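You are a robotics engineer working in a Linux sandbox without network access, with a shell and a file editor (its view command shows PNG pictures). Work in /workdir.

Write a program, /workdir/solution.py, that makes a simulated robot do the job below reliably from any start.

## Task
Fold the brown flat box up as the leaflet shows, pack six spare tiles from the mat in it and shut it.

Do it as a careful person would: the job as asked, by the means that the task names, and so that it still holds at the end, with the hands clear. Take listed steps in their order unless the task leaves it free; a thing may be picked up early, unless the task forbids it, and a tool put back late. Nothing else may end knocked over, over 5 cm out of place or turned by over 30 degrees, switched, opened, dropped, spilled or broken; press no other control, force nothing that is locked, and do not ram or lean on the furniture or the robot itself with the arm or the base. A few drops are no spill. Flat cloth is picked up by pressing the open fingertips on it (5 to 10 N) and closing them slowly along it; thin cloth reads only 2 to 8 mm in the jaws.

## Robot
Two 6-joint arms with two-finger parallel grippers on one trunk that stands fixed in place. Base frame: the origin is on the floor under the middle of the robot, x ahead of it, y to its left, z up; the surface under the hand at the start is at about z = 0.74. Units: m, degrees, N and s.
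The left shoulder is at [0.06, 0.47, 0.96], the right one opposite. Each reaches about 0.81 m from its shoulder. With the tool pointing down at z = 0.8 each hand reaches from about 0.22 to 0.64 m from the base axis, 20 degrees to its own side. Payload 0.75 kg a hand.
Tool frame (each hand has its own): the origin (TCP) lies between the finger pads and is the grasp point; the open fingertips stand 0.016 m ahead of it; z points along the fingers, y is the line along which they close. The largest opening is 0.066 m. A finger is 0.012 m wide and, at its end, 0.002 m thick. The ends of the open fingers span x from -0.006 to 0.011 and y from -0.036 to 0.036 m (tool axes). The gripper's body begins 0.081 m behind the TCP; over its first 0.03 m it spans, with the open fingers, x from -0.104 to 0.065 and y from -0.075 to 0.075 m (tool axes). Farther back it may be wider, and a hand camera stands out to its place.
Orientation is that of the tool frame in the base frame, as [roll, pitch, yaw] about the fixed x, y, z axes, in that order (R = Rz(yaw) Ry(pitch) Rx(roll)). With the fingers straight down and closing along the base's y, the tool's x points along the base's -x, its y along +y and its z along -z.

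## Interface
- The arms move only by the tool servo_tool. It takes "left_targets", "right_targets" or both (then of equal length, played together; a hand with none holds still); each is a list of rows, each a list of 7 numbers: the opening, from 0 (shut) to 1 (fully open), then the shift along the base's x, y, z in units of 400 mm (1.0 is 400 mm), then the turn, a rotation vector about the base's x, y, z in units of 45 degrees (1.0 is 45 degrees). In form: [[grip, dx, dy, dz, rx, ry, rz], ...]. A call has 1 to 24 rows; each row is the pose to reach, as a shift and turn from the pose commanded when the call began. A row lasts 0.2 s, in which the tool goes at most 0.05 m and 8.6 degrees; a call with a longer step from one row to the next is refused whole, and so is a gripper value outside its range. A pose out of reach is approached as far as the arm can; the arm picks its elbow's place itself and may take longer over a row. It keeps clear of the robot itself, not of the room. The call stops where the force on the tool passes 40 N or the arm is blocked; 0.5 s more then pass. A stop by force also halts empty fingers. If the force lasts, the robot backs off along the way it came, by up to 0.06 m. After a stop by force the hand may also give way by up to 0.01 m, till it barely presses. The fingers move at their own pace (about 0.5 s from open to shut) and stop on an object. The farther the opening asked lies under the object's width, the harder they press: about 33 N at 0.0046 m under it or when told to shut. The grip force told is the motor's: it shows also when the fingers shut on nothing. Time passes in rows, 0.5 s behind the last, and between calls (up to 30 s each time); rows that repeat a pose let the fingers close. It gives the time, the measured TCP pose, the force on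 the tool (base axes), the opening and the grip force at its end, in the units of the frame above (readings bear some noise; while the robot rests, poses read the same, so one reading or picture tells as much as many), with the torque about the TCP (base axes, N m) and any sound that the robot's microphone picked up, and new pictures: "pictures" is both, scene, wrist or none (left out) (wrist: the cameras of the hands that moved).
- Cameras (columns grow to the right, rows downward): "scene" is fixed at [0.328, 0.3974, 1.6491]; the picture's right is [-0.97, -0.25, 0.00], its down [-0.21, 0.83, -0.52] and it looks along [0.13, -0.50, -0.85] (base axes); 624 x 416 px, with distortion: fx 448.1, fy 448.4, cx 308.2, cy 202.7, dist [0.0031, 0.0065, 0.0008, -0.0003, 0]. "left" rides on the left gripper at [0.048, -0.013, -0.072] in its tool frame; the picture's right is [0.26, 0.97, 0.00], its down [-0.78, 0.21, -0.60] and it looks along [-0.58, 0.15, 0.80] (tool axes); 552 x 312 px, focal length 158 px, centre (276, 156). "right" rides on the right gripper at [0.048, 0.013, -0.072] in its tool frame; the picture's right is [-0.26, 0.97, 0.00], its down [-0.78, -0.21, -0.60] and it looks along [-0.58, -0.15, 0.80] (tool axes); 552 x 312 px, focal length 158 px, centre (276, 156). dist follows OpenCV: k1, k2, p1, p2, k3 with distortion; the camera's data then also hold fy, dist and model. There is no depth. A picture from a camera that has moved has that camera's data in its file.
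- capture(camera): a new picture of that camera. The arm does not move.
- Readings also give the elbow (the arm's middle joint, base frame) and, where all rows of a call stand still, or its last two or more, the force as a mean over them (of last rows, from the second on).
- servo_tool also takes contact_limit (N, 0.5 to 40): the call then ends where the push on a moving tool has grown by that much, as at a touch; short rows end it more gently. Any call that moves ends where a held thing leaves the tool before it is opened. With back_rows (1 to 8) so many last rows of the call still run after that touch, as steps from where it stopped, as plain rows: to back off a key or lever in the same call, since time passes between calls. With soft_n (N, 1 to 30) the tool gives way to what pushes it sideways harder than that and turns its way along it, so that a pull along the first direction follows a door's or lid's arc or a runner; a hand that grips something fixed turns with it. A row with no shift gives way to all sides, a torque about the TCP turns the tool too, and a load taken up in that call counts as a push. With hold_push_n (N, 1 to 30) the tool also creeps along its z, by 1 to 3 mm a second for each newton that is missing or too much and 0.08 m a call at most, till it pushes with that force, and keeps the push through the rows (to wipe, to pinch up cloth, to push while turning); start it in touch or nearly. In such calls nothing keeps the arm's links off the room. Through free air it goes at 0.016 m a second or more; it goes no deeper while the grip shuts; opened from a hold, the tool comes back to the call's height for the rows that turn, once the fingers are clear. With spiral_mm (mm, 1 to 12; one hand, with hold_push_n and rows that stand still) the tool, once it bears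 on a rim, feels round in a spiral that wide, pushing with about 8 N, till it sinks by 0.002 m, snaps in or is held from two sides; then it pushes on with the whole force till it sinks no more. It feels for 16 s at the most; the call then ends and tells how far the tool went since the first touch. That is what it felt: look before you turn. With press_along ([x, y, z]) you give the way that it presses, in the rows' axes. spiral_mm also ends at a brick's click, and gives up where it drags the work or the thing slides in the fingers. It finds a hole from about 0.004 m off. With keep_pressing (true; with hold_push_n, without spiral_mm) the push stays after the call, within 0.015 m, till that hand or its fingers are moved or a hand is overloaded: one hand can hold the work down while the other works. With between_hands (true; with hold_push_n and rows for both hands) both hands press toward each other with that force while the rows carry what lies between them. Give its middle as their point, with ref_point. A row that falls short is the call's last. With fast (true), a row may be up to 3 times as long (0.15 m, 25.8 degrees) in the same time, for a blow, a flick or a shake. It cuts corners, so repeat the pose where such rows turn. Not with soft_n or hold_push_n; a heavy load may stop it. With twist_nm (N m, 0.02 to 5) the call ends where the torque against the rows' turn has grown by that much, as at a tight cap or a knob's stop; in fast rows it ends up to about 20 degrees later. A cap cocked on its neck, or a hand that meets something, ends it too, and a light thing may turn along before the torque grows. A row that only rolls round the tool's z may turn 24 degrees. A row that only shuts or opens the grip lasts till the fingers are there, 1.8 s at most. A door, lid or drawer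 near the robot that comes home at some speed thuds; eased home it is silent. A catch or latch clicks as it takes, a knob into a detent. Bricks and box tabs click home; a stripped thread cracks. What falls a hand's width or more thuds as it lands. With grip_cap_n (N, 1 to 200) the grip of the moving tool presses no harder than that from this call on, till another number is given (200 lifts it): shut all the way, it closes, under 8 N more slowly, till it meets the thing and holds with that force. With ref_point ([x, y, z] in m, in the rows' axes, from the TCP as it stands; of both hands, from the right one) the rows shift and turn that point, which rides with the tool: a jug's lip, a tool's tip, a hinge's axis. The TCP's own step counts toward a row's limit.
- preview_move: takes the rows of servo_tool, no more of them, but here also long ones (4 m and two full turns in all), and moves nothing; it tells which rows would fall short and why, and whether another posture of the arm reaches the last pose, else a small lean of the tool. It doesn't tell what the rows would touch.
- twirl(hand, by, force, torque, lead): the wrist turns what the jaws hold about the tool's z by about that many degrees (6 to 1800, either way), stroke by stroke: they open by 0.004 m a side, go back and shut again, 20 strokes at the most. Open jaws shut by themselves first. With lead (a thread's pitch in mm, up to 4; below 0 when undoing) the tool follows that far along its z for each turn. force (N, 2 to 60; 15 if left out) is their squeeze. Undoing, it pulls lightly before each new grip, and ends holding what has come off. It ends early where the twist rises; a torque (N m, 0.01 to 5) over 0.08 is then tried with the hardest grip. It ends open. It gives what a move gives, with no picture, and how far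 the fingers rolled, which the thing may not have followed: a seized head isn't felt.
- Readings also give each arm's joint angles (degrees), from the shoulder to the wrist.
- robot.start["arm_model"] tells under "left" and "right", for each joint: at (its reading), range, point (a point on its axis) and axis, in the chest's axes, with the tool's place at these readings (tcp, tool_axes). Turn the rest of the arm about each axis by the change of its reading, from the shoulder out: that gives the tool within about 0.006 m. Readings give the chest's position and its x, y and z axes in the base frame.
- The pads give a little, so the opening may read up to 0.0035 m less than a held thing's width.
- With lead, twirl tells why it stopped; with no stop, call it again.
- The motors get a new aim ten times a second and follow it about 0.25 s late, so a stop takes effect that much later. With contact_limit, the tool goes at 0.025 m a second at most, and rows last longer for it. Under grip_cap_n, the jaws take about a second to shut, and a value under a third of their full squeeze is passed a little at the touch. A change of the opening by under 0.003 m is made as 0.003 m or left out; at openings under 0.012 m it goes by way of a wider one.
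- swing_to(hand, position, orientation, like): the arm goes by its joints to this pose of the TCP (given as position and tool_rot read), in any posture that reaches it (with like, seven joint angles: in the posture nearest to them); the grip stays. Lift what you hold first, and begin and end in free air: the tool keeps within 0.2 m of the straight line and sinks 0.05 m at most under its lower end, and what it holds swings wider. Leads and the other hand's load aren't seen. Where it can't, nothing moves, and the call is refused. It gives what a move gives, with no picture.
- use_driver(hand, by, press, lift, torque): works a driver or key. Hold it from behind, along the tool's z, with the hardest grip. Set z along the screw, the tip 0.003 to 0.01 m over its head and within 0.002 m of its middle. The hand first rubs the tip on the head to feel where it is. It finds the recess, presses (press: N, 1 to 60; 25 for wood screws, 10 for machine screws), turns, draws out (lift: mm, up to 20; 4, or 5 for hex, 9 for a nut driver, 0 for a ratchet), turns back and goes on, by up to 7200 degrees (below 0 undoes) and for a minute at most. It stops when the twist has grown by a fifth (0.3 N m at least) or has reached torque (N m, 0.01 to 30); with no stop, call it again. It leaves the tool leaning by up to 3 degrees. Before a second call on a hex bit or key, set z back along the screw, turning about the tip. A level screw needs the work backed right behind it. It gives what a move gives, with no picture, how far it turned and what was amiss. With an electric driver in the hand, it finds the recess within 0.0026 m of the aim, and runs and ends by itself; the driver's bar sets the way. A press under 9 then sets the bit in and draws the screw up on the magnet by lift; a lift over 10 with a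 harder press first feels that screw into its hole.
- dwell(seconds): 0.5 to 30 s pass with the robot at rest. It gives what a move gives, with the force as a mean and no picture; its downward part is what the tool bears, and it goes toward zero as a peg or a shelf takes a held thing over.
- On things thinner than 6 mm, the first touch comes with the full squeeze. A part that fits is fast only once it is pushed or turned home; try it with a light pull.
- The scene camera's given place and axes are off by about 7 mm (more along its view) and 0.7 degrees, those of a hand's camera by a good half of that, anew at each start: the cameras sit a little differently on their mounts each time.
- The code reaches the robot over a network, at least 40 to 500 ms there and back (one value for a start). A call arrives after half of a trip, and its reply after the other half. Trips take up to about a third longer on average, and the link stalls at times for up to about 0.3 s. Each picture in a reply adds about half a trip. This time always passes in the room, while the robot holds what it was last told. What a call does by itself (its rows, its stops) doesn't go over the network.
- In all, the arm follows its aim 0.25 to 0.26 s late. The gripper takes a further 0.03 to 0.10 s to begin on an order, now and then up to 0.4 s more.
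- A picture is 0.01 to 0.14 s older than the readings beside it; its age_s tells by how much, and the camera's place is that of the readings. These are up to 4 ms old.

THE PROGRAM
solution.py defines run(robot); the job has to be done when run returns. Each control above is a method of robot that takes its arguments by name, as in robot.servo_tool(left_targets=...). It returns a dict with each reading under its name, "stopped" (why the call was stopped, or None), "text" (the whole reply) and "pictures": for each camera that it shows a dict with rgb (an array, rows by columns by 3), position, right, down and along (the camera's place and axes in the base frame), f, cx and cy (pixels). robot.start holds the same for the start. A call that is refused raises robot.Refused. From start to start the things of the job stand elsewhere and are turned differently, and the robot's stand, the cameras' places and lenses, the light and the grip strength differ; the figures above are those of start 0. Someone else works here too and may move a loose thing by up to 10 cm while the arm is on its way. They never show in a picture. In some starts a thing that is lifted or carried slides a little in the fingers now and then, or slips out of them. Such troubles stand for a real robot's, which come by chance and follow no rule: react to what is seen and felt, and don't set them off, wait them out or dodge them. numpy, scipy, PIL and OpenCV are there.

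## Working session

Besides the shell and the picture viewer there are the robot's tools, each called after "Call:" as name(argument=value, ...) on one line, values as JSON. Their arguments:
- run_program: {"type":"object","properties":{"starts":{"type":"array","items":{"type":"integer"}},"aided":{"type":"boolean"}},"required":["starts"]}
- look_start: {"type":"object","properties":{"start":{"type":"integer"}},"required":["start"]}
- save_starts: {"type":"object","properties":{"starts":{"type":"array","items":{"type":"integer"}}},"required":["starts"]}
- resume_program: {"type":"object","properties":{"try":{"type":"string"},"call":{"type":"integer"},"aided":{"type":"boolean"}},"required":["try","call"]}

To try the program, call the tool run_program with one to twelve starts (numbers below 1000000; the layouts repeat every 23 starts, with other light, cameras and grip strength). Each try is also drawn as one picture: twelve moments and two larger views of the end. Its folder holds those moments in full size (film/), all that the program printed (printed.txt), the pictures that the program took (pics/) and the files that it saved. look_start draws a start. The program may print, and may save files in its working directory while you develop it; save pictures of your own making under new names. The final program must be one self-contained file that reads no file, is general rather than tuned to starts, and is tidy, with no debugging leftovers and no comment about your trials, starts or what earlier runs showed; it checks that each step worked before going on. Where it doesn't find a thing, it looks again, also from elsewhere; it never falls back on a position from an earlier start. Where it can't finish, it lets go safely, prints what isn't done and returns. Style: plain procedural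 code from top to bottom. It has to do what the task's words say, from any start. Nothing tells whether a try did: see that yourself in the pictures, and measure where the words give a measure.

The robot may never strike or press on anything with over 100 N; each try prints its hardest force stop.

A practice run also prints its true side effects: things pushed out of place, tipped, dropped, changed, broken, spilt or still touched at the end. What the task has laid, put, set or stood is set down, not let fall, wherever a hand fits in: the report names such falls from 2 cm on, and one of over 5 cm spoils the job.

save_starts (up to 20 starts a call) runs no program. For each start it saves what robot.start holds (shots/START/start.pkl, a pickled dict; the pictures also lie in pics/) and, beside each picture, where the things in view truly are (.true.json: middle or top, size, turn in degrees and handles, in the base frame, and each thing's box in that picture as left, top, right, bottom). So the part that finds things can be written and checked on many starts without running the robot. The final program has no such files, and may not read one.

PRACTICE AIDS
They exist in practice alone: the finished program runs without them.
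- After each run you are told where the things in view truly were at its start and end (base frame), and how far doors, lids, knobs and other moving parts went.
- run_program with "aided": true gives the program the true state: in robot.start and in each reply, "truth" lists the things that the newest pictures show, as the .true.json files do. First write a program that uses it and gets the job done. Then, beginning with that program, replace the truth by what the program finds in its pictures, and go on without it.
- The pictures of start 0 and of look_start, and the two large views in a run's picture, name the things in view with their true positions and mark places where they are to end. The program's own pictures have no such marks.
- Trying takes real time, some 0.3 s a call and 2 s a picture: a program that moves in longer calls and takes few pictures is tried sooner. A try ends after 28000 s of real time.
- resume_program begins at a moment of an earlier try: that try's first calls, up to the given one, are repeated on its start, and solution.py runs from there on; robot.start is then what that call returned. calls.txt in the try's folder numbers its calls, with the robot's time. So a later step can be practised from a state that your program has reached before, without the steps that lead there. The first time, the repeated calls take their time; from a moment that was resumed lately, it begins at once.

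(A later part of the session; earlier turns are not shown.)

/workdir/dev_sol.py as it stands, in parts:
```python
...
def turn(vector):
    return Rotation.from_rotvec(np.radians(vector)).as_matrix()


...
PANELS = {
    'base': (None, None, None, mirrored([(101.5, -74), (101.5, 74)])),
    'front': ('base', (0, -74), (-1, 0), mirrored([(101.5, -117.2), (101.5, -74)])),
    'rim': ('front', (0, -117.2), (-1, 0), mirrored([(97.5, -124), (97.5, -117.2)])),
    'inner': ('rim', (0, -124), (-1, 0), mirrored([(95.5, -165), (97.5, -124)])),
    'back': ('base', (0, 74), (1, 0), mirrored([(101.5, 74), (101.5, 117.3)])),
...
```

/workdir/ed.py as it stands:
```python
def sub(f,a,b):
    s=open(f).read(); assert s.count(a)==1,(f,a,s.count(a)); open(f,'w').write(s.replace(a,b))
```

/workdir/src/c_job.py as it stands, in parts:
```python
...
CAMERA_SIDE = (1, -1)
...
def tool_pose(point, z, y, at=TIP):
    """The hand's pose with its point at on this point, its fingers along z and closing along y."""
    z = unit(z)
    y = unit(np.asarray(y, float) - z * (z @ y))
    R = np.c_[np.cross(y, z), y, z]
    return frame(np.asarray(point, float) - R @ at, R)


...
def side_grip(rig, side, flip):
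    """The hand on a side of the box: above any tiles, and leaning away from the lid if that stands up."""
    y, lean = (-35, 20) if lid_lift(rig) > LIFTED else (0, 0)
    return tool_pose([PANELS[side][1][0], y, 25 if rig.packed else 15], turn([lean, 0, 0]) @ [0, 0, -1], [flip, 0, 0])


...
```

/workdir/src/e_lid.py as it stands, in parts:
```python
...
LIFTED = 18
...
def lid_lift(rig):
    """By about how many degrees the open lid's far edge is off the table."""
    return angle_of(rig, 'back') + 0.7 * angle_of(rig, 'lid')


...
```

```bash
cd /workdir; cat src/c_job.py
```

```text
# ---------------------------------------------------------------- poses and looks
CAMERA_SIDE = (1, -1)
HOOK = ('rim', 'inner')
WORK = (412, -210, 207)
FRONT_WORK = (388, -205, 210)
ROLL_WORK = (384, -202, 203)


def apart(a, b):
    return np.hypot(a[0] - b[0], a[1] - b[1])


def tool_pose(point, z, y, at=TIP):
    """The hand's pose with its point at on this point, its fingers along z and closing along y."""
    z = unit(z)
    y = unit(np.asarray(y, float) - z * (z @ y))
    R = np.c_[np.cross(y, z), y, z]
    return frame(np.asarray(point, float) - R @ at, R)


def hinge_frame(rig, name):
    """Origin on the middle of the hinge, x along the flap as it lies flat, z up from the panel that carries it."""
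    parent, at, axis, _ = PANELS[name]
    out = np.array([-axis[1], axis[0], 0.0])
    return box_pose(rig) @ panel_frames(fold_angles(rig))[parent] @ frame([*at, 0], np.c_[out, np.cross([0, 0, 1], out), [0, 0, 1]])


def across(x, z, axis, flip, gap=0, y=0, skew=0):
    """A hand that closes across a hinge, in the hinge's frame: inner fingertip at x, y, z; at axis 90 upright, over 90 leaning inward."""
    a = np.radians(axis)
    closing = flip * np.array([-np.sin(a), 0, np.cos(a)])
    return tool_pose([x, y, z], turn(closing * flip * skew) @ [-np.cos(a), 0, -np.sin(a)], closing, TIP + [0, flip * gap / 2, 0])


def fingertip(rig, hand, side=0):
    return apply(true_pose(rig, hand), TIP + [0, side * rig.arms[hand].gap / 2, 0])


def angle_of(rig, name):
    return rig.state[SLOT[name]]


def inspect(rig, hand, shift=3, twist=1.5, guesses=({},), least=0.5, tested=(), **folds):
    """Looks at the box, which may have moved by about this much, with a hand's camera."""
    for name, spread in folds.items():
        doubt(rig, name, spread)
    for scale in (1, 3):
        doubt(rig, 'box', [scale * shift, scale * shift, 0, 0, 0, scale * twist])
        trials = best_of(rig, guesses, {hand: look(rig, hand)}, least, tested)
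        if trials:
            return trials
    raise Unfinished('the box was lost from sight')


def shared(hinges, angle):
    return {name: angle / len(hinges) for name in hinges}


def bend_of(rig, hinges):
    return sum(angle_of(rig, name) for name in hinges)


def vantage(rig, hand, hinges, angles, tried):
    """A pose near the hand's present one from which its camera tells best at which of these angles a flap stands.
    It lies neither past the lid's end, where other things may stand, nor close under the shoulder."""
    arm, now = rig.arms[hand], aimed_pose(rig, hand)
    picture, clear = arm.view
    shapes = [[panel_frames({**fold_angles(rig), **shared(hinges, angle + more)}) for more in (0, 6)] for angle in angles]
    places = [(frames, *piece_places(frames), piece_places(further)[0]) for frames, further in shapes]

    def worth(T):
        view, values = np.linalg.inv(T @ rig.mounts[hand]) @ box_pose(rig), []
        eye, pixels = np.linalg.inv(view)[:3, 3], lambda points: np.clip(project(picture, apply(view, points)), -99, 999)
        for frames, middle, way, up, further in places:
            at = pixels(middle)
            seen = sample(clear, at) * ~hidden(middle, eye, frames)
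            along, shift = pixels(middle + way) - at, pixels(further) - at
            swept = np.abs(along[:, 0] * shift[:, 1] - along[:, 1] * shift[:, 0])
            telling = np.minimum(swept / (np.linalg.norm(along, axis=1) + 1e-9), 2.5)
            slant = ((eye - middle) * up).sum(1) / np.linalg.norm(eye - middle, axis=1)
            contrast = np.where(slant < -0.15, 1.5, np.where(slant < 0.15, 0.6, 1))
            values.append((seen * telling * contrast).sum() + 0.1 * min(seen.sum(), 90))
        return min(values) + np.mean(values)

    steps, low = range(-105, 106, 35), TABLE + 68 - apply(now, TIP)[2]
    poses = [moved(now, [x, y, low + z]) for x in steps for y in steps for z in (0, 40)]
    poses = [T for T in poses if apply(np.linalg.inv(box_pose(rig)) @ T, TIP)[1] < 270 and apart(T[:2, 3], arm.points[1]) > 190]
    for T in sorted(poses, key=worth, reverse=True):
        q, miss = inverse(arm, T, arm.aim)
        untried = all(np.linalg.norm(T[:3, 3] - U[:3, 3]) > 60 for U in tried)
        if miss < 1 and untried and crowding(rig, hand, [q], FULL_GAP) < 30 and strain(arm, [T], q) < 0.6:
            return T
    return now


def measure(rig, hand, hinges, angles, likely, **folds):
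    """Finds near which of these angles a flap stands, looking from other places till one angle stands out.
    An angle under the likely one needs more evidence."""
    guesses = [{name: (part, 5) for name, part in shared(hinges, angle).items()} for angle in angles]
    grid, tried = np.arange(-3.0, max(angles) + 20), []
    votes = -np.clip((likely - grid) / 4, 0, 7)
    for _ in range(3):
        tried.append(vantage(rig, hand, hinges, angles, tried))
        travel(rig, hand, tried[-1], FULL_GAP)
        trials = inspect(rig, hand, 4, 2.5, guesses, tested=hinges, **folds)
        merits = np.array([merit - ((grid - sum(state[SLOT[name]] for name in hinges)) / 4) ** 2 for merit, state, _ in trials])
        votes = votes + np.maximum(merits.max(0), max(merit for merit, *_ in trials) - 5)
        best = votes.argmax()
        _, rig.state, rig.cov = trials[merits[:, best].argmax()]
        if votes[best] - votes[np.abs(grid - grid[best]) > 12].max() > 4:
            break
    if abs(bend_of(rig, hinges) - grid[best]) > 6:
        for name, part in shared(hinges, grid[best]).items():
            believe(rig, name, part, 4)
    note(rig, hand, 'measured %s %.0f (%d looks)' % (hinges[0], bend_of(rig, hinges), len(tried)))  #dev
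    return bend_of(rig, hinges)


def park(rig, hand):
    travel(rig, hand, frame([370, 260, 1000] if hand == 'left' else [300, -400, 950], DOWN), FULL_GAP)


def find_box(rig, reach, twist):
    """Searches this far around where the box was, and this far turned: with the scene camera, then from above with a hand's."""
    middle, yaws = rig.state[SLOT['box'][:2]].copy(), rig.state[SLOT['box'][5]] + np.arange(-twist, twist, 3.0)
    scene = look(rig, 'scene')
    spots = likely_spots(rig, 'scene', scene, middle, reach, yaws) + [rig.state[SLOT['box']][[0, 1, 5]]]
    for x, y in (spots[0][:2], (420, -100), (420, -280), (340, -180)):
        travel(rig, 'right', frame([np.clip(x, 320, 450), np.clip(y, -330, -90), 960], DOWN), FULL_GAP)
        above = look(rig, 'right')
        guesses = [{'box': ([x, y, TABLE, 0, 0, yaw], [14, 14, 0.3, 0.03, 0.03, 2.5]), **shape}
                   for x, y, yaw in spots + likely_spots(rig, 'right', above, middle, reach, yaws) for shape in rig.shapes]
        if best_of(rig, guesses, {'right': above, 'scene': scene}):
            return inspect(rig, 'right')
    raise Unfinished('the box is not in sight')


def place(rig, hand, T, gap=None):
    go(rig, hand, T, gap)
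    settle(rig, hand, T)


def insist(rig, goals, extra, within=2.5, rounds=6):
    """Under a light load, commands the hands beyond their goals, each (pose, opening), till the tips are there."""
    for _ in range(rounds):
        glide(rig, {hand: [(moved(T, extra[hand]), gap)] for hand, (T, gap) in goals.items()}, pace=(5, 4))
        misses = {hand: apply(T, TIP) - fingertip(rig, hand) for hand, (T, _) in goals.items()}
        print('   miss', {k: v@box_pose(rig)[:3,:3] for k,v in misses.items()}, {k: v@box_pose(rig)[:3,:3] for k,v in extra.items()})  #dev
        if max(np.linalg.norm(miss) for miss in misses.values()) < within:
            return
        for hand, miss in misses.items():
            extra[hand] = np.clip(extra[hand] + miss, -22, 22)


def lead(rig, hand, keys, extra=(0, 0, 0)):
    """Takes the fingertips through keys against a light load. Returns how far the command lies beyond them."""
    extra = {hand: np.array(extra, float)}
    for key in keys:
        insist(rig, {hand: key}, extra, 3.2, 3)
        look2(rig, ['right']); note(rig, hand, 'lean')  #dev
    return extra[hand]


def easiest(rig, hand, options, path):
    """The option whose path suits the arm best; of the easy ones, the first."""
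    return min(options, key=lambda option: max(0.3, strain(rig.arms[hand], path(option))))


# ---------------------------------------------------------------- sliding the box
def carry_along(rig, before, after):
    """The box has gone along with a hand."""
    B = after @ np.linalg.inv(before) @ box_pose(rig)
    slot = SLOT['box']
    rig.state[slot[:2]] = B[:2, 3]
    rig.state[slot[5]] += rotvec(after[:3, :3] @ before[:3, :3].T)[2]


def flat_pose(spot):
    return frame([spot[0], spot[1], TABLE], turn([0, 0, spot[2]]))


def way_to(rig, goal):
    now = rig.state[SLOT['box']][[0, 1, 5]]
    way = np.array(goal, float) - now
    way[2] = (way[2] + 180) % 360 - 180
    return now, way


def clear_of_mat(rig, spot):
    """This spot for the box, shifted to the right as far as the front flap needs while it lies flat.
    An arm may hide part of the mat, so all that was ever seen of it counts."""
    if bend_of(rig, HOOK) > 15 or unsure(rig, 'front'):
        return spot
    picture, xs, ys = look(rig, 'scene'), np.arange(240, 600, 4.0), np.arange(-100, 60, 4.0)
    top = from_above(rig, 'scene', picture, redness(picture), xs, ys, MAT_TOP)
    rig.mat |= cv2.erode((top[..., 0] * top[..., 1] < -0.13).astype(np.uint8), np.ones((2, 2)))
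    mat = np.argwhere(rig.mat) * 4 + (xs[0], ys[0])
    shift = next((shift for shift in range(0, 48, 4) if (np.linalg.norm(mat - spot[:2] + (0, shift), axis=1) < 205).sum() < 3), 48)
    print('shift', shift)  #dev
    return spot[0], spot[1] - shift, *spot[2:]


def drag_box(rig, goal):
    """Presses two fingertips on the base and drags the blank, unturned, till its middle is at goal."""
    for _ in range(4):
        now, way = way_to(rig, [*goal, 0])
        if np.linalg.norm(way[:2]) < 45:
            return
        grip = easiest(rig, 'right', [tool_pose([0, 0, THICK], [0, 0, -1], turn([0, 0, a]) @ [1, 0, 0]) for a in range(0, 360, 90)],
                       lambda G: [box_pose(rig) @ G, moved(box_pose(rig) @ G, [*way[:2], 0])])
        travel(rig, 'right', moved(box_pose(rig) @ grip, [0, 0, 70]), 66)
        inspect(rig, 'right')
        start, push = box_pose(rig) @ grip, {'right': ([0, 0, -10], TIP)}
        place(rig, 'right', moved(start, [0, 0, 6]))
        go(rig, 'right', start, push=push, rest=1)
        before, end = true_pose(rig, 'right'), moved(start, [*way_to(rig, [*goal, 0])[1][:2], 0])
        go(rig, 'right', end, pace=(10, 4), push=push)
        carry_along(rig, before, true_pose(rig, 'right'))
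        go(rig, 'right', moved(end, [0, 0, 70]))
        inspect(rig, 'right', 3 + 0.05 * np.linalg.norm(way[:2]), 3)
        note(rig, 'right', 'dragged')  #dev
    raise Unfinished('the blank would not slide to its place')


def turning_spot(rig):
    """Where the blank can be turned to its working pose without its lid sweeping into things."""
    _, y, yaw = rig.state[SLOT['box']][[0, 1, 5]]
    return clear_of_mat(rig, (340, np.clip(y, -270, -200)) if yaw % 360 > 240 else WORK[:2])


def side_grip(rig, side, flip):
    """The hand on a side of the box: above any tiles, and leaning away from the lid if that stands up."""
    y, lean = (-35, 20) if lid_lift(rig) > LIFTED else (0, 0)
    return tool_pose([PANELS[side][1][0], y, 25 if rig.packed else 15], turn([lean, 0, 0]) @ [0, 0, -1], [flip, 0, 0])


def move_box(rig, goal):
    """Pinches the right side, or the left if that is too near the robot, and slides the box to goal: x, y and yaw."""
    goal = clear_of_mat(rig, goal)
    for slack in (1, 1, 1.5, 2.5):
        now, way = way_to(rig, goal)
        if np.linalg.norm(way[:2]) < 10 * slack and abs(way[2]) < 4 * slack:
            return
        via = [(*spot, yaw) for spot in [turning_spot(rig)] for yaw in (now[2], 235)] if now[2] % 360 > 240 else []
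        spots = [now + way_to(rig, spot)[1] for spot in (*via, goal)]
        side = 'sideL' if hinge_frame(rig, 'sideR')[0, 3] < 250 and angle_of(rig, 'sideL') > 60 else 'sideR'
        grip = easiest(rig, 'right', [side_grip(rig, side, flip) for flip in CAMERA_SIDE], lambda G: [flat_pose(spot) @ G for spot in (now, *spots)])
        travel(rig, 'right', moved(box_pose(rig) @ grip, [0, 0, 55]), 62)
        inspect(rig, 'right')
        place(rig, 'right', box_pose(rig) @ grip)
        glide(rig, {'right': [(box_pose(rig) @ grip, gap) for gap in (45, 30, 15, 0)]}, rest=2, grip_cap_n=20)
        before, spots = true_pose(rig, 'right'), [way_to(rig, goal)[0]] + spots
        path = [a + (b - a) * part for a, b in zip(spots, spots[1:]) for part in np.linspace(0, 1, 2 + int(abs(b[2] - a[2]) / 15))[1:]]
        glide(rig, {'right': [(flat_pose(spot) @ grip, 0) for spot in path]}, pace=(10, 4))
        carry_along(rig, before, true_pose(rig, 'right'))
        end = flat_pose(path[-1]) @ grip
        glide(rig, {'right': [(end, 20), (end, 40), (end, 62), (end, 62), (moved(end, [0, 0, 55]), 62)]})
        inspect(rig, 'right', 5, 4, **{side: 1 if bend_of(rig, HOOK) < 165 else 0})
        note(rig, 'right', 'moved')  #dev
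        if side == 'sideL':
            park(rig, 'right')
    raise Unfinished('the box would not slide to its place')


# ---------------------------------------------------------------- holding the box
def hold_down(rig, hand, spot, lean):
    """Presses the shut fingertips on the flat card at spot, the hand leaning toward the lid by so many degrees."""
    along = turn([-lean, 0, 0]) @ [0, 0, -1]
    grip = easiest(rig, hand, [tool_pose([*spot, THICK], along, closing) for closing in ([1, 0, 0], [-1, 0, 0], [0, 1, 0], [0, -1, 0])],
                   lambda G: [box_pose(rig) @ G])
    travel(rig, hand, moved(box_pose(rig) @ grip, [0, 0, 65]), FULL_GAP)
    inspect(rig, hand)
    go(rig, hand, aimed_pose(rig, hand), 0, rest=2, grip_cap_n=20)
    place(rig, hand, moved(box_pose(rig) @ grip, [0, 0, 6]))
    go(rig, hand, box_pose(rig) @ grip, push={hand: ([0, 0, -10], TIP)}, rest=1)


def let_go(rig, hand, gap=None, rise=70):
    if gap is not None:
        go(rig, hand, aimed_pose(rig, hand), gap, rest=3)
    go(rig, hand, moved(aimed_pose(rig, hand), [0, 0, rise]))


# ---------------------------------------------------------------- creases
STEEP = 134
# A crease springs back whole from a bend of up to ELASTIC, and keeps this share of what goes beyond.
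ELASTIC, KEPT = 11.6, 0.585


def lever(rig, tool, keys, pace=(5, 3), **options):
    """Goes through keys of (axis, expected gap, opening asked)
    while the right hand's inner fingertip presses on the card inside the hinge."""
    arm, (flip, skew) = rig.arms['right'], tool.stance
    poses = [(tool.hinge @ across(-tool.inset, 1.5, axis, flip, gap, skew=skew * max(0, axis - 95) / 37), asked) for axis, gap, asked in keys]
    glide(rig, {'right': poses}, pace=pace, rest=1, push={'right': (tool.hinge[:3, :3] @ tool.push, TIP + [0, flip * arm.gap / 2, 0])}, **options)
    felt = arm.force @ tool.hinge[:3, :3]
< truncated lines 299-329 >
... rig.arms['right'], 26
    tool.push += [0, 0, -6]
    lever(rig, tool, [(axis + 1, arm.gap, arm.gap - 3)])
    asked = arm.gap - clamp / 2.4 - 1.5
    for axis in axis + 1 + 4 * np.arange(1, 6):
        lever(rig, tool, [(axis - 4, arm.gap, asked), (axis, arm.gap, asked)], grip_cap_n=clamp)
        note(rig, 'right', 'tipped')  #dev
    return axis


def fold_over(rig, tool, axis, least):
    """Leans the hand and shuts the jaws step by step on the edge, down to this opening. Returns the lean reached."""
    arm, tool.press = rig.arms['right'], 24
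    for _ in range(12):
        axis, gap = min(STEEP, axis + 9), arm.gap
        asked = max(least, gap - 11) if axis == STEEP else min(gap - 6, max(least, gap - 11))
        lever(rig, tool, [(axis, max(0, gap - 3), asked)], grip_cap_n=9)
        note(rig, 'right', 'lean')  #dev
        if arm.gap < 2 or (axis == STEEP and gap - arm.gap < 2):
            break
    return axis


def lever_path(hinge, stance):
    return [hinge @ across(-20, 0, axis, stance[0], 40, skew=stance[1] * (axis - 95) / 37) for axis in (90, STEEP)]


def lever_stance(rig, name):
    return easiest(rig, 'right', [(flip, skew) for skew in (0, 20, -20) for flip in CAMERA_SIDE], lambda s: lever_path(hinge_frame(rig, name), s))


def crease_flap(rig, hinges, length, wanted, slack, clamp=14, folds=0):
    """With one fingertip inside a hinge and the other at the flap's edge, levers the flap up, stroke by stroke,
    till the jaws can shut on it and fold it so far over that it comes to rest at the wanted angle.
    It is folded over at least so many times."""
    name, stance, aim = hinges[0], lever_stance(rig, hinges[0]), wanted
    pose = lambda inset, z, axis=90: hinge_frame(rig, name) @ across(-inset, z, axis, stance[0], FULL_GAP)
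    angles = range(0, wanted + 26, 11)
    travel(rig, 'right', pose(12, 70), FULL_GAP)
    inspect(rig, 'right')
    angle = bend_of(rig, hinges) and measure(rig, 'right', hinges, angles, bend_of(rig, hinges) - 6)
    for _ in range(9):
        folds -= int(angle > wanted - 14)
        if angle > wanted - slack and folds <= 0:
            return
        reach = aim / KEPT + ELASTIC * len(hinges)
        last_inset = max(24, (length * np.sin(np.radians(reach - STEEP)) + 3) / np.sin(np.radians(STEEP)))
        inset = min(last_inset, FULL_GAP - 5 - length * np.cos(np.radians(angle)))
        axis = level_axis(inset + length) if angle < 8 else 89
        go(rig, 'right', pose(inset, 55, axis), FULL_GAP)
        place(rig, 'right', pose(inset, 20, axis))
        inspect(rig, 'right', 1, 0.5)
        place(rig, 'right', pose(inset, 7, axis))
        tool = SimpleNamespace(hinge=hinge_frame(rig, name), stance=stance, inset=inset)
        believe(rig, name, max(angle_of(rig, name), 10), UNKNOWN)
        try:
            take_edge(rig, tool, axis, inset + length * np.cos(np.radians(angle)))
            if angle < 14:
                axis = break_crease(rig, tool, axis, clamp)
            least = float(jaw_gap(inset, length, STEEP, reach)) - 3 if reach < STEEP else 0
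            leave_edge(rig, tool, fold_over(rig, tool, axis, least))
        except Unfinished:
            print('   STOPPED', rig.robot.n)  #dev
            go(rig, 'right', moved(true_pose(rig, 'right'), [0, 0, 8]), min(FULL_GAP, rig.arms['right'].gap + 12), rest=2)
            go(rig, 'right', pose(inset, 12), FULL_GAP, pace=(6, 4))
        go(rig, 'right', pose(inset, 55))
        angle = measure(rig, 'right', hinges, angles, min(angle + 14, wanted - 8))
        if angle < 8:
            clamp += 2
        if inset == last_inset and angle > min(60, wanted - 14):
            aim += 0.6 * (wanted - angle)
    raise Unfinished('the %s would not take a crease' % name)


def crease_side(rig, name):
    """Folded over twice, a side stands so near upright that the inner wall later passes over its ear."""
    crease_flap(rig, [name], 43.5, 82, 5, folds=2)


def at_ear(name, roll, z, flip):
    """The hand on an ear that is rolled in this far, in the box's frame."""
    sx, sy = (1 if name[-1] == 'R' else -1), (1 if name[0] == 'b' else -1)
    hinge = frame([sx * 101.5, sy * 70.7, z], turn([0, 0, sx * sy * roll]))
    return hinge @ tool_pose([0, sy * 39, 0], [0, 0, -1], [flip, 0, 0])


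def crease_ear(rig, name):
    """Pinches an ear from above near its end and rolls it in so far that it comes to rest square to its side."""
    pose, top = lambda roll, z, flip: box_pose(rig) @ at_ear(name, roll, z, flip), 163
    look_again = lambda likely: measure(rig, 'right', [name], range(0, 90, 14), likely, **{PANELS[name][0]: 2})
    if unsure(rig, name):
        travel(rig, 'right', pose(45, 75, 1), FULL_GAP)
        look_again(0)
    for _ in range(3):
        if angle_of(rig, name) > 78:
            return
        flip = easiest(rig, 'right', CAMERA_SIDE, lambda f: [pose(roll, 25, f) for roll in np.linspace(0, top, 5)])
        start = max(0, angle_of(rig, name))
        travel(rig, 'right', pose(start, 70, flip), 50)
        inspect(rig, 'right')
        place(rig, 'right', pose(start, 25, flip))
        believe(rig, name, 84, UNKNOWN)
        glide(rig, {'right': [(pose(start, 25, flip), gap) for gap in (30, 15, 0)]}, rest=2, grip_cap_n=25)
        note(rig, 'right', 'pinched')  #dev
        glide(rig, {'right': [(pose(roll, 25, flip), 0) for roll in np.linspace(start, top, 12)[1:]]}, pace=(10, 7), rest=1)
        note(rig, 'right', 'rolled')  #dev
        held = pinching(rig, 'right')
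        release = (145, 0), (125, 0), (105, 0), (88, 0), (88, 25), (88, 50)
        glide(rig, {'right': [(pose(roll, 25, flip), gap) for roll, gap in release]}, pace=(10, 7), rest=1)
        go(rig, 'right', pose(88, 75, flip))
        look_again(80 if held else start)
    raise Unfinished('an ear would not take a crease')


def crease_ears(rig, side, x):
    """The left hand holds the blank down while the right creases the two ears of a side."""
    park(rig, 'right')
    hold_down(rig, 'left', (x, -148), -38)
    for name in ('bear' + side, 'fear' + side):
        crease_ear(rig, name)
    let_go(rig, 'left')
    park(rig, 'left')


# ---------------------------------------------------------------- the front wall
def polar(radius, angle, centre=(0, 0)):
    return centre[0] + radius * np.cos(np.radians(angle)), centre[1] + radius * np.sin(np.radians(angle))


# Strokes of the left hand: keys of (x, z, axis, opening) for the lower fingertip in the hinge's frame.
REACH_UNDER = [(101, 7, 56, 66), (82, 8, 56, 66), (62, 13, 55, 66), (56, 18, 54, 50)]
LIFT = [(*polar(20, axis, polar(43, front)), axis, 0) for front, axis in ((0, 54), (16, 57), (32, 61), (48, 65), (62, 68))]
ROLL = [(100, 18, 56, 35), (74, 12, 55, 35), (54, 23, 54, 35), (37, 29, 54, 35), (23, 30, 54, 40), (13, 28, 54, 40), (8, 22, 54, 40), (6, 19, 54, 40)]
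HOLDING_SPOT = (20, -10)
UNROLLED = dict(front=(45, UNKNOWN), rim=(58, 8), inner=(10, 8), fearL=(82, 2), fearR=(82, 2), sideL=(80, 3), sideR=(80, 3))
LAID_OVER = [dict(front=(front, 4), rim=(88, 3), inner=(98 - front, 3)) for front in (64, 74, 84)]
ROLLED = dict(front=(89, 1), rim=(80, 4), inner=(100, 4), fearL=(90, 0.01), fearR=(90, 0.01), sideL=(89, 0.01), sideR=(89, 0.01))


def front_stroke(rig, keys, y):
    """The left hand's poses and openings for the keys of a stroke, at y along the front wall's hinge."""
    hinge = hinge_frame(rig, 'front')
    pose = lambda key, skew: hinge @ across(*key[:3], -1, -key[3], y=y, skew=skew)
    skew = easiest(rig, 'left', (0, 12, -12), lambda skew: [pose(key, skew) for key in (ROLL[0], ROLL[-1], LIFT[0], LIFT[-1])])
    return [(pose(key, skew), key[3]) for key in keys]


def pinching(rig, hand):
    return 1.2 < rig.arms[hand].gap < 6


def lift_front(rig):
    """While the right hand holds the base, the left pinches the raised inner wall and lifts the front wall by it."""
    stroke = lambda *keys: front_stroke(rig, keys, 0)
    hold_down(rig, 'right', HOLDING_SPOT, 31)
    travel(rig, 'left', *stroke((95, 55, 58, 66))[0])
    inspect(rig, 'left')
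    place(rig, 'left', *stroke(REACH_UNDER[0])[0])
    extra = lead(rig, 'left', stroke(*REACH_UNDER[1:]))
    glide(rig, {'left': [(moved(T, extra), gap) for T, gap in stroke((*LIFT[0][:3], 25), LIFT[0])]}, rest=4, grip_cap_n=15)
    look2(rig, ['right']); note(rig, 'left', 'pinched')  #dev
    if rig.arms['left'].gap > 1.2:
        believe(rig, 'front', 30, UNKNOWN)
        lead(rig, 'left', stroke(*LIFT[1:]), extra)
        look2(rig, ['right']); note(rig, 'left', 'lifted')  #dev
    lifted = pinching(rig, 'left')
    release = stroke(*[(*LIFT[2][:3], gap) for gap in (0, 20, 40, 40)], (85, 95, 61, 40))
    glide(rig, {'left': release[0 if lifted else 2:]}, pace=(10, 4))
    park(rig, 'left')
    let_go(rig, 'right')
    look2(rig, ['right']); note(rig, 'left', 'let go')  #dev
    return lifted


def raise_front(rig):
    """Creases the inner wall till the left hand can get under it, and lifts the front wall by it."""
    for count in range(4):
        move_box(rig, FRONT_WORK)
        if not unsure(rig, 'front'):
            crease_flap(rig, HOOK, 47.8, 38 + 8 * count, 16)
            move_box(rig, FRONT_WORK)
        if lift_front(rig):
            return
    raise Unfinished('the front wall would not rise')


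def curl_hook(rig):
    """Pinches the inner wall and the rim down to their root, and curls them inward."""
    flip, skew = lever_stance(rig, 'front')

    def pose(front, axis, gap, out=0):
        x, z = polar(out, axis, polar(40, front))
        return hinge_frame(rig, 'front') @ across(x, z, axis, flip, skew=skew * max(0, axis - 95) / 37), gap

    for axis in (75, 85, 70):
        travel(rig, 'right', *pose(23, axis, FULL_GAP, 72))
        inspect(rig, 'right')
        place(rig, 'right', *pose(23, axis, 56))
        glide(rig, {'right': [pose(23, axis, gap) for gap in (40, 25, 10, 0)]}, rest=4, grip_cap_n=28)
        look2(rig, ['right']); note(rig, 'right', 'deep')  #dev
        held = rig.arms['right'].gap > 1.2
        if held:
            glide(rig, {'right': [pose(*key, 0) for key in np.linspace((23, axis), (27, STEEP), 5)[1:]]}, pace=(6, 4), push={'right': ([0, 0, -7], TIP)}, rest=2)
            look2(rig, ['right']); note(rig, 'right', 'curled')  #dev
            held, axis = pinching(rig, 'right'), 110
            glide(rig, {'right': [pose(35, 122, 0), pose(40, axis, 0)]}, pace=(10, 4))
        glide(rig, {'right': [pose(40, axis, gap, out) for gap, out in ((20, 0), (40, 0), (40, 62))]}, pace=(10, 4))
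        look2(rig, ['right']); note(rig, 'right', 'released')  #dev
        if held:
            return believe(rig, 'rim', 58, 8)
    raise Unfinished('the rim would not take a crease')


def assume(rig, shape):
    for name, belief in shape.items():
        believe(rig, name, *belief)


def roll_hook(rig, short):
    """The left hand pushes the front wall up, lays the inner wall on the ears and keeps it there; the right holds on.
    A first stroke softens the crease, so that the second does not drag the ears inward."""
    stroke = lambda *keys: front_stroke(rig, [(max(x, ROLL[-1][0] + short), *rest) for x, *rest in keys], -50)
    hold_down(rig, 'right', HOLDING_SPOT, 31)
    travel(rig, 'left', *stroke((115, 55, 58, 66))[0])
    inspect(rig, 'left')
    place(rig, 'left', *stroke(ROLL[0])[0])
    lead(rig, 'left', stroke(*ROLL[1:-1]))
    glide(rig, {'left': stroke(*ROLL[-2:1:-1])}, pace=(8, 4))
    extra = lead(rig, 'left', stroke(*ROLL[3:]))
    glide(rig, {'left': [(moved(T, extra), gap) for T, gap in stroke(*[(*ROLL[-1][:3], gap) for gap in (30, 20)])]}, rest=3, grip_cap_n=10)
    look2(rig, ['right', 'left']); note(rig, 'left', 'gripping')  #dev
    assume(rig, dict(LAID_OVER[-1], sideL=(91, 0.01), sideR=(91, 0.01), fearL=(100, UNKNOWN), fearR=(100, UNKNOWN)))
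    let_go(rig, 'right')


def squeeze_wall(rig, shapes=({},)):
    """The right hand comes down astride the front wall and squeezes the inner wall to it. Returns whether that lies close."""
    def pose(y, z, gap, lean=(0, 8)):
        along = turn([*lean, 0]) @ [0, 0, -1]
        return box_pose(rig) @ tool_pose([55, y, z], along, [0, 1, 0], TIP - [0, gap / 2, 0]), gap

    arm = rig.arms['right']
    travel(rig, 'right', *pose(-95, 75, FULL_GAP))
    inspect(rig, 'right', 4, 2, shapes)
    outer, down = max(-46, apply(panel_frames(fold_angles(rig))['inner'], [0, -165, 0])[1]) - 60, {'right': ([0, 0, -2], TIP)}
    place(rig, 'right', *pose(outer, 56, 55))
    for y, z, gap in ((outer, 35, 55), (outer / 2 - 42, 26, 47), (-83, 17, 34), (-81, 4, 30)):
        go(rig, 'right', *pose(y, z, gap), pace=(6, 4), push=down, grip_cap_n=200)
        look2(rig, ['right']); note(rig, 'right', 'down')  #dev
        astride = fingertip(rig, 'right')[2] < TABLE + z + 10
        if not astride or arm.force[2] > 20:
            break
    astride = astride and z < 10
    if astride:
        glide(rig, {'right': [pose(-78, 4, gap) for gap in (28, 22, 16, 8, 0)]}, push=down, rest=3)
    look2(rig, ['right']); note(rig, 'right', 'squeezed')  #dev
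    go(rig, 'left', aimed_pose(rig, 'left'), 50, rest=2)
    go(rig, 'left', aimed_pose(rig, 'left') @ frame([0, 0, -70]))
    park(rig, 'left')
    for _ in range(6):
        if astride and arm.gap > 9.5:
            with suppress(Unfinished):
                glide(rig, {'right': [pose(-78, 4, 0, (lean, -1)) for lean in (-8, -8, -8, 12, 12, 12, 0)]}, push=down, rest=2)
            look2(rig, ['right']); note(rig, 'right', 'rocked')  #dev
    close = astride and 5 < arm.gap <= 11
    let_go(rig, 'right', min(FULL_GAP, arm.gap + 24))
    return close


def fold_front(rig):
    """Rolls the inner wall over the ears and down into the box."""
    for short in (1, 4, 7, 2, 10):
        assume(rig, UNROLLED)
        move_box(rig, ROLL_WORK)
        roll_hook(rig, short)
        rolled = squeeze_wall(rig, LAID_OVER)
        assume(rig, ROLLED if rolled else UNROLLED)
        doubt(rig, 'box', [8, 8, 0, 0, 0, 3])
        if rolled:
            return
    raise Unfinished('the inner wall would not roll over')


def seat_tabs(rig):
    """Presses on the rim till the inner wall's tabs click into their slots."""
    pose = lambda z, flip: box_pose(rig) @ tool_pose([0, -69.5, z], [0, 0, -1], [flip, 0, 0])
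    flip = easiest(rig, 'right', CAMERA_SIDE, lambda f: [pose(50, f)])
    for force in (16, 20, 24):
        travel(rig, 'right', pose(85, flip), FULL_GAP)
        inspect(rig, 'right', 5, 3)
        note(rig, 'right', 'above rim')  #dev
        place(rig, 'right', pose(54, flip))
        go(rig, 'right', pose(46, flip), push={'right': ([0, 0, -force], TIP)}, rest=3)
        note(rig, 'right', 'pressed')  #dev
        go(rig, 'right', pose(85, flip))
        note(rig, 'right', 'let go')  #dev
        if rig.clicks >= 2:
            return assume(rig, dict(front=(89.5, 0.01), rim=(87, 0.01), inner=(93, 0.01)))
        if not squeeze_wall(rig):
            fold_front(rig)
    raise Unfinished('the tabs would not click into their slots')
```

```bash
cd /workdir; cat > e3.py <<'EOF'
from ed import sub
sub('src/c_job.py', '''def side_grip(rig, side, flip):
    """The hand on a side of the box: above any tiles, and leaning away from the lid if that stands up."""
    y, lean = (-35, 20) if lid_lift(rig) > LIFTED else (0, 0)
    return tool_pose([PANELS[side][1][0], y, 25 if rig.packed else 15], turn([lean, 0, 0]) @ [0, 0, -1], [flip, 0, 0])
''', '''def side_grips(rig, side):
    """The hand's poses on a side of the box: above any tiles, and with its long side away from a lid that stands up."""
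    y, flips = (-28, [1]) if lid_lift(rig) > LIFTED else (0, CAMERA_SIDE)
    return [tool_pose([PANELS[side][1][0], y, 25 if rig.packed else 15], [0, 0, -1], [flip, 0, 0]) for flip in flips]
''')
sub('src/c_job.py', "[side_grip(rig, side, flip) for flip in CAMERA_SIDE]", "side_grips(rig, side)")
EOF
python3 e3.py; cat src/e_lid.py src/f_run.py
```

```text
# ---------------------------------------------------------------- the lid
def at_back(xz, axis, flip=1):
    """The right hand behind the box, its fingertips at x, z from the back wall's hinge; in the box's frame."""
    return frame([0, 74, THICK / 2], turn([0, 0, 90])) @ across(*xz, axis, flip)


def at_tuck(back):
    return at_back(polar(21, 65 + back, polar(181.3, back)), 65 + 0.85 * back)


def lid_frame(rise):
    """Origin on the lid's hinge, y toward the back, z out of the lid, which stands so many degrees open."""
    return frame([0, 74, 43.3 + THICK / 2], turn([-rise, 0, 0]))


def paddle(x, yz, axis, flip):
    """The open right hand behind the box, its left fingertip at x and at y, z from the back wall's hinge."""
    return tool_pose([x, 74 + yz[0], THICK / 2 + yz[1]], [0, *polar(-1, axis)], [flip, 0, 0], TIP - [0, flip * FULL_GAP / 2, 0])


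def astride(rise, x, flip, tilt=22):
    """The open right hand with one fingertip on the lid and the other, at x, beside the right wing."""
    closing, back = turn([0, tilt, 0]) @ [1, 0, 0], turn([0, tilt, 0]) @ [0, *polar(1, 62 + rise)]
    return lid_frame(rise) @ tool_pose([x, -100, 3.4 + FULL_GAP * closing[2]], -back, flip * closing, TIP + [0, flip * FULL_GAP / 2, 0])


def at_wing(rise, angle):
    """The left hand's shut fingertips on the left wing as it stands at this angle."""
    out, deep = polar(22, angle - 6)
    back = np.array([-0.47, -0.7, 0.53])
    return tool_pose(apply(lid_frame(rise), [-96.9 - out, -98, -deep]), -back, np.cross(back, [0, 0, 1]))


def at_flap(y, z, gap):
    """The left hand in front of the box, its upper fingertip at y, z."""
    return frame(axes=turn([0, 0, -90])) @ across(-y, z, 61, -1, gap), gap


def on_lid(rise, inset, lift=0):
    """The left hand with its upper fingertip on the lid, this far from the flap, and the lower one before the flap."""
    return at_flap(*apply(lid_frame(rise), [0, inset - 138, THICK / 2 + lift])[1:], 31)


AJAR = 54
LIFTED = 18
SIDE_GRIP = tool_pose([-101.5, -25, 26], turn([40, 0, 0]) @ [0, 0, -1], [1, 0, 0])


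def hold_side(rig):
    """The left hand pinches the left side and holds the box down."""
    travel(rig, 'left', moved(box_pose(rig) @ SIDE_GRIP, [0, 0, 55]), 50)
    inspect(rig, 'left')
    place(rig, 'left', box_pose(rig) @ SIDE_GRIP)
    glide(rig, {'left': [(box_pose(rig) @ SIDE_GRIP, gap) for gap in (35, 20, 0)]}, rest=2, grip_cap_n=30)
    go(rig, 'left', true_pose(rig, 'left'), push={'left': ([0, 0, -9], TIP)}, rest=1)
    note(rig, 'left', 'held')  #dev
    if not pinching(rig, 'left'):
        raise Unfinished('the left hand missed the side')


def lid_lift(rig):
    """By about how many degrees the open lid's far edge is off the table."""
    return angle_of(rig, 'back') + 0.7 * angle_of(rig, 'lid')


def raise_back(rig):
    """The right hand lifts the lid by its flap till the back wall has its crease."""
    B = lambda: box_pose(rig)
    travel(rig, 'right', moved(B() @ at_tuck(0), [0, 0, 60]), FULL_GAP)
    inspect(rig, 'right')
    place(rig, 'right', B() @ at_tuck(0) @ frame([0, 0, -25]), 30)
    place(rig, 'right', B() @ at_tuck(0))
    glide(rig, {'right': [(B() @ at_tuck(0), gap) for gap in (20, 10, 0)]}, rest=2, grip_cap_n=12)
    note(rig, 'right', 'pinch')  #dev
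    glide(rig, {'right': [(B() @ at_tuck(back), 0) for back in range(10, 80, 11)]}, pace=(10, 4))
    look2(rig, ['left', 'right']); note(rig, 'right', 'lifted')  #dev
    glide(rig, {'right': [(B() @ at_tuck(back), gap) for back, gap in ((63, 0), (50, 0), (37, 0), (37, 20), (37, 40))]}, pace=(10, 4), rest=2)
    go(rig, 'right', B() @ at_tuck(37) @ frame([0, 0, -40]))
    inspect(rig, 'right', 3, 1, [{'back': (back, 5)} for back in (0, 20, 37)], lid=4, tuck=6)
    note(rig, 'right', 'rest')  #dev
    if lid_lift(rig) < LIFTED:
        raise Unfinished('the back wall would not rise')


def lean_lid(rig, flip):
    """The right hand gets under the lid and pushes it over till the wings hang just above the sides."""
    B, back = box_pose(rig), angle_of(rig, 'back')
    spots = [(polar(r, a), axis) for r, a, axis in ((250, back, 75), (218, back - 10, 55), (172, back - 6, 55), (165, 55, 55), (158, 70, 55), (155, 88, 55))]
    spots += [(polar(105, 177 - rise, (0, 43.3)), 62) for rise in (76, 65)]
    travel(rig, 'right', B @ paddle(70, *spots[0], flip), FULL_GAP)
    poses = [paddle(70, *spot, flip) for spot in spots[1:]] + [astride(AJAR, 134, flip)]
    glide(rig, {'right': [(B @ T, FULL_GAP) for T in poses]}, pace=(9, 4))
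    # A lid that has been folded before gives way before the back wall is upright.
    back, lid = (75, 54) if angle_of(rig, 'lid') > 25 else (89, 89 - AJAR)
    assume(rig, dict(back=(back, 2), lid=(lid, 3)))
    inspect(rig, 'right', 2, 1, tuck=4, wingR=5)
    look2(rig, ['left', 'right']); note(rig, 'right', 'leaned')  #dev


def tuck_wings(rig, flip):
    """Both hands press the wings in and lead them down between the sides. Each goes by where its own camera saw the box."""
    seen, extra = {'right': box_pose(rig)}, {hand: np.zeros(3) for hand in HANDS}
    go(rig, 'left', true_pose(rig, 'left'), 30, rest=3)
    go(rig, 'left', aimed_pose(rig, 'left') @ frame([0, 0, -60]))
    with suppress(Unfinished):
        inspect(rig, 'right', 4, 1.5)
    travel(rig, 'left', box_pose(rig) @ at_wing(AJAR + 2, 20), 0)
    inspect(rig, 'left', 2, 1, wingL=4)
    look2(rig, ['left', 'right']); note(rig, 'right', 'left off')  #dev
    seen['left'] = box_pose(rig)
    goals = lambda rise, angle, x: {'left': (seen['left'] @ at_wing(rise + 2, angle), 0), 'right': (seen['right'] @ astride(rise, x, flip), FULL_GAP)}
    for key in ((AJAR, 55, 116), (AJAR, 75, 104), (AJAR, 92, 94), (47, 92, 94), (40, 92, 94)):
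        insist(rig, goals(*key), extra, 3, 4)
        look2(rig, ['left', 'right']); note(rig, 'left', 'wings %d %d' % key[:2])  #dev
    low = goals(33, 92, 94)
    glide(rig, {hand: [(moved(T, extra[hand]), gap)] for hand, (T, gap) in low.items()}, pace=(4, 4))
    look2(rig, ['left', 'right']); note(rig, 'left', 'e33 %.1f' % (fingertip(rig, 'right')[2] - apply(low['right'][0], TIP)[2]))  #dev
    if fingertip(rig, 'right')[2] > apply(low['right'][0], TIP)[2] + 6.5:
        raise Unfinished('a wing of the lid rests on its side')
    glide(rig, {'left': [(seen['left'] @ moved(at_wing(35, 30), [-15, -10, 0]), 0)], 'right': [(seen['right'] @ astride(27, 104, flip, 18), FULL_GAP)]}, pace=(6, 4))
    go(rig, 'right', seen['right'] @ astride(19, 106, flip, 18), pace=(4, 4))
    assume(rig, dict(back=(90, 0.5), lid=(69, 3), wingL=(87, 0.01), wingR=(87, 0.01)))
    look2(rig, ['left', 'right']); note(rig, 'left', 'e19')  #dev


def tuck_flap(rig, flip):
    """The left hand takes over the lid, the right backs the box up; the left pushes the flap in and presses the lid home."""
    pose = lambda key: (box_pose(rig) @ key[0], key[1])
    travel(rig, 'left', *pose(on_lid(20, -25, 40)))
    inspect(rig, 'left', 5, 2, tuck=4)
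    B = box_pose(rig)
    place(rig, 'left', *pose(on_lid(20, 6, 16)))
    glide(rig, {'left': [pose(on_lid(20, inset)) for inset in (8, 14)]}, pace=(4, 4))
    look2(rig, ['left', 'right']); note(rig, 'left', 'left on')  #dev
    behind = lambda y, z: B @ paddle(-33, (y, z), 62, flip)
    aside = B @ astride(19, 112, flip, 18)
    glide(rig, {'right': [(T, FULL_GAP) for T in (aside, moved(aside, [0, 0, 25]), behind(40, 90), behind(28, 30))]})
    place(rig, 'right', behind(14, 30))
    go(rig, 'right', behind(4, 30), pace=(4, 4))
    look2(rig, ['left', 'right']); note(rig, 'right', 'backstop')  #dev
    extra = {'left': np.zeros(3)}
    for rise, inset in ((20, 23), (15, 25), (10.5, 25)):
        insist(rig, {'left': pose(on_lid(rise, inset))}, extra, 2)
        look2(rig, ['left', 'right']); note(rig, 'left', 'e%d' % rise)  #dev
    glide(rig, {'left': [pose(at_flap(*key)) for key in ((-51, 69, 31), (-51, 62, 46))]}, pace=(4, 4))
    look2(rig, ['left', 'right']); note(rig, 'left', 'shifted')  #dev
    with suppress(Unfinished):
        go(rig, 'left', *pose(at_flap(-51, 46, 46)), pace=(4, 4), push={'left': ([0, 0, -6], TIP)}, rest=2)
    look2(rig, ['left', 'right']); note(rig, 'left', 'pressed')  #dev
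    go(rig, 'left', *pose(at_flap(-53, 62, 46)), pace=(3, 4))
    go(rig, 'left', *pose(at_flap(-75, 120, 46)))
    look2(rig, ['left', 'right']); note(rig, 'left', 'released')  #dev
    glide(rig, {'right': [(behind(30, 32), FULL_GAP), (behind(50, 100), FULL_GAP)]})
    look2(rig, ['left', 'right']); note(rig, 'left', 'clear')  #dev


def press_lid(rig):
    """Presses on the lid just behind its flap."""
    pose = lambda z, flip: box_pose(rig) @ tool_pose([0, -50, z], [0, 0, -1], [flip, 0, 0])
    flip = easiest(rig, 'right', CAMERA_SIDE, lambda f: [pose(50, f)])
    travel(rig, 'right', pose(100, flip), FULL_GAP)
    go(rig, 'right', pose(46, flip), pace=(4, 4), push={'right': ([0, 0, -7], TIP)}, rest=3)
    go(rig, 'right', pose(100, flip), pace=(6, 4))


# The shapes in which the back wall and the lid may come to rest.
LID_OPEN = [dict(back=(back, 4), lid=(lid, 4), tuck=(70, 6), wingL=(60, 6), wingR=(60, 6)) for back, lid in ((0, 0), (20, 0), (38, 0), (47, 20), (47, 42), (65, 50))]
LID_AJAR = [dict(back=(90, 1), lid=(lid, 4), tuck=(70, 5), wingL=(88, 0.01), wingR=(88, 0.01)) for lid in (62, 76)]
LID_DOWN = LID_AJAR + [dict(back=(90, 0.5), lid=(89, 3), tuck=(88, 0.01), wingL=(88, 0.01), wingR=(88, 0.01))]
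LID_RESTS = LID_OPEN + LID_DOWN


def see_lid(rig):
    """Looks at the box from the front. Returns the lid's angle, or 0 if it stands wide open. An open box's rim has the outline of a shut lid, so the red of the tiles tells them apart."""
    x, y = box_pose(rig)[:2, 3]
    travel(rig, 'right', frame([max(x - 135, 225), y, 885], DOWN), FULL_GAP)
    picture, grid = look(rig, 'right'), np.arange(-80, 80, 2.0)
    top = from_above(rig, 'right', picture, redness(picture), x + grid, y + grid, TILE[1])
    red = (top[..., 0] * top[..., 1] > 0.25).mean()
    shapes = LID_OPEN if red > 0.25 else LID_AJAR if red > 0.01 else LID_DOWN
    inspect(rig, 'right', 6, 3, shapes, 0.56, ('back', 'lid', 'tuck', 'wingL', 'wingR'))
    print([(round(float(m),1),round(s[SLOT['back']]),round(s[SLOT['lid']]),f and round(f[1],2)) for m,s,f in DEBUG]); note(rig, 'right', 'lid seen %.0f %.0f' % (angle_of(rig, 'back'), angle_of(rig, 'lid')))  #dev
    return 0 if shapes is LID_OPEN else min(angle_of(rig, 'lid'), 76 if shapes is LID_AJAR else 90)


def lower_lid(rig):
    """Brings the open lid down so far that its wings are between the sides."""
    move_box(rig, (358, -166, 222))
    hold_side(rig)
    rig.shapes = LID_RESTS
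    if lid_lift(rig) < LIFTED:
        raise_back(rig)
    lean_lid(rig, -1)
    tuck_wings(rig, -1)


def shut_lid(rig):
    """Goes on from wherever the lid rests, till a look shows that it stays shut."""
    for _ in range(5):
        park(rig, 'left')
        lid = see_lid(rig) if rig.shapes == LID_RESTS else 0
        if lid > 77:
            press_lid(rig)
            if see_lid(rig) > 83:
                return
            continue
        if lid > 55:
            travel(rig, 'right', box_pose(rig) @ astride(45, 106, -1, 18), FULL_GAP)
            glide(rig, {'right': [(box_pose(rig) @ astride(rise, 106, -1, 18), FULL_GAP) for rise in (32, 19)]}, pace=(5, 4))
            believe(rig, 'lid', 69, 3)
        else:
            lower_lid(rig)
            SABOTAGE2(rig)  #dev
        tuck_flap(rig, -1)
    raise Unfinished('the lid would not stay shut')


# ---------------------------------------------------------------- the job
def get_ready(rig):
    """Learns how the hand cameras sit and finds the blank."""
    for hand, arm in rig.arms.items():
        for x in (370, 440, 300):
            if arm.view is None:
                travel(rig, hand, frame([x, 260 if hand == 'left' else -300, 960], DOWN), FULL_GAP)
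                picture = look(rig, hand)
                if see_fingers(rig, hand, picture):
                    clear = cv2.erode(clear_of_robot(picture).astype(np.uint8), np.ones((7, 7)), borderValue=0)
                    arm.view = {key: picture[key] for key in ('f', 'cx', 'cy')}, clear
        if arm.view is None:
            raise Unfinished('the %s camera does not show its fingers' % hand)
        park(rig, hand)
    find_box(rig, 300, 180)


def first_side(rig):
    if not angle_of(rig, 'sideR'):
        drag_box(rig, turning_spot(rig))
    crease_side(rig, 'sideR')


def second_side(rig):
    move_box(rig, WORK)
    crease_side(rig, 'sideL')


def crease_at(rig, spot, *flap):
    move_box(rig, spot)
    crease_flap(rig, *flap)


def ears_of(rig, side, x):
    move_box(rig, WORK)
    crease_ears(rig, side, x)


LID_WORK = (368, -195, 216)
STEPS = [('finding the blank', get_ready),
         ('raising the right side', first_side),
         ('raising the left side', second_side),
         ('folding the right ears in', ears_of, 'R', -75),
         ('folding the left ears in', ears_of, 'L', 45),
         ('raising the front wall', raise_front),
         ('creasing the rim', curl_hook),
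         ('rolling the front wall over', fold_front),
         ('seating the tabs', seat_tabs),
         ('raising the right wing', crease_at, LID_WORK, ['wingR'], 33.1, 58, 6),
         ('raising the left wing', crease_at, LID_WORK, ['wingL'], 33.1, 58, 6),
         ('raising the tuck flap', crease_at, LID_WORK, ['tuck'], 34.2, 68, 5, 18),
         ('packing the tiles', pack_tiles),
         ('shutting the lid', shut_lid)]


def retreat(rig, hand):
    """Parks a hand. Where the robot's body or the other arm bars its way, shifts it up and away from them first."""
    arm = rig.arms[hand]
    for _ in range(3):
        with suppress(Unfinished):
            return park(rig, hand)
        with suppress(Unfinished):
            send(rig, {hand: [(moved(arm.command, [15, 10 if hand == 'left' else -10, 30]), arm.grip)]})
        arm.aim = arm.q


def stand_clear(rig):
    """Lets go, setting down a tile that is still in the jaws, and parks the hands, the higher one first."""
    hands = sorted(HANDS, key=lambda hand: -rig.arms[hand].read[2, 3])
    for hand in hands:
        arm = rig.arms[hand]
        with suppress(Unfinished):
            if rig.carrying and arm.grip == 0 and abs(arm.gap - TILE[0]) < 5:
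                go(rig, hand, moved(true_pose(rig, hand), [0, 0, TABLE + 8 - fingertip(rig, hand)[2]]), pace=(6, 4))
        with suppress(Unfinished):
            go(rig, hand, true_pose(rig, hand), min(FULL_GAP, arm.gap + 14), rest=3)
    rig.carrying = False
    for hand in hands:
        retreat(rig, hand)


def attempt(rig, step, *arguments, tries=8):
    """Does a step; after a mishap, takes the hands away, looks for the box anew and begins it again, content with fainter lines.
    Returns what was amiss."""
    for count in range(tries):
        rig.leeway = 0.04 * min(count, 3)
        try:
            if count:
                stand_clear(rig)
            if count and step not in (get_ready, stand_clear):
                find_box(rig, 150, 60)
            return step(rig, *arguments)
        except (Unfinished, rig.robot.Refused) as mishap:
            amiss = str(mishap)
            print('MISHAP', rig.robot.n, amiss)  #dev
    return amiss


def run(robot):
    rig = set_up(robot)
    for index, (_, step, *arguments) in enumerate(STEPS):
        amiss = attempt(rig, step, *arguments)
        if amiss:
            print('Not done: %s (%s).' % (', '.join(name for name, *_ in STEPS[index:]), amiss))
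            break
    attempt(rig, stand_clear)
```

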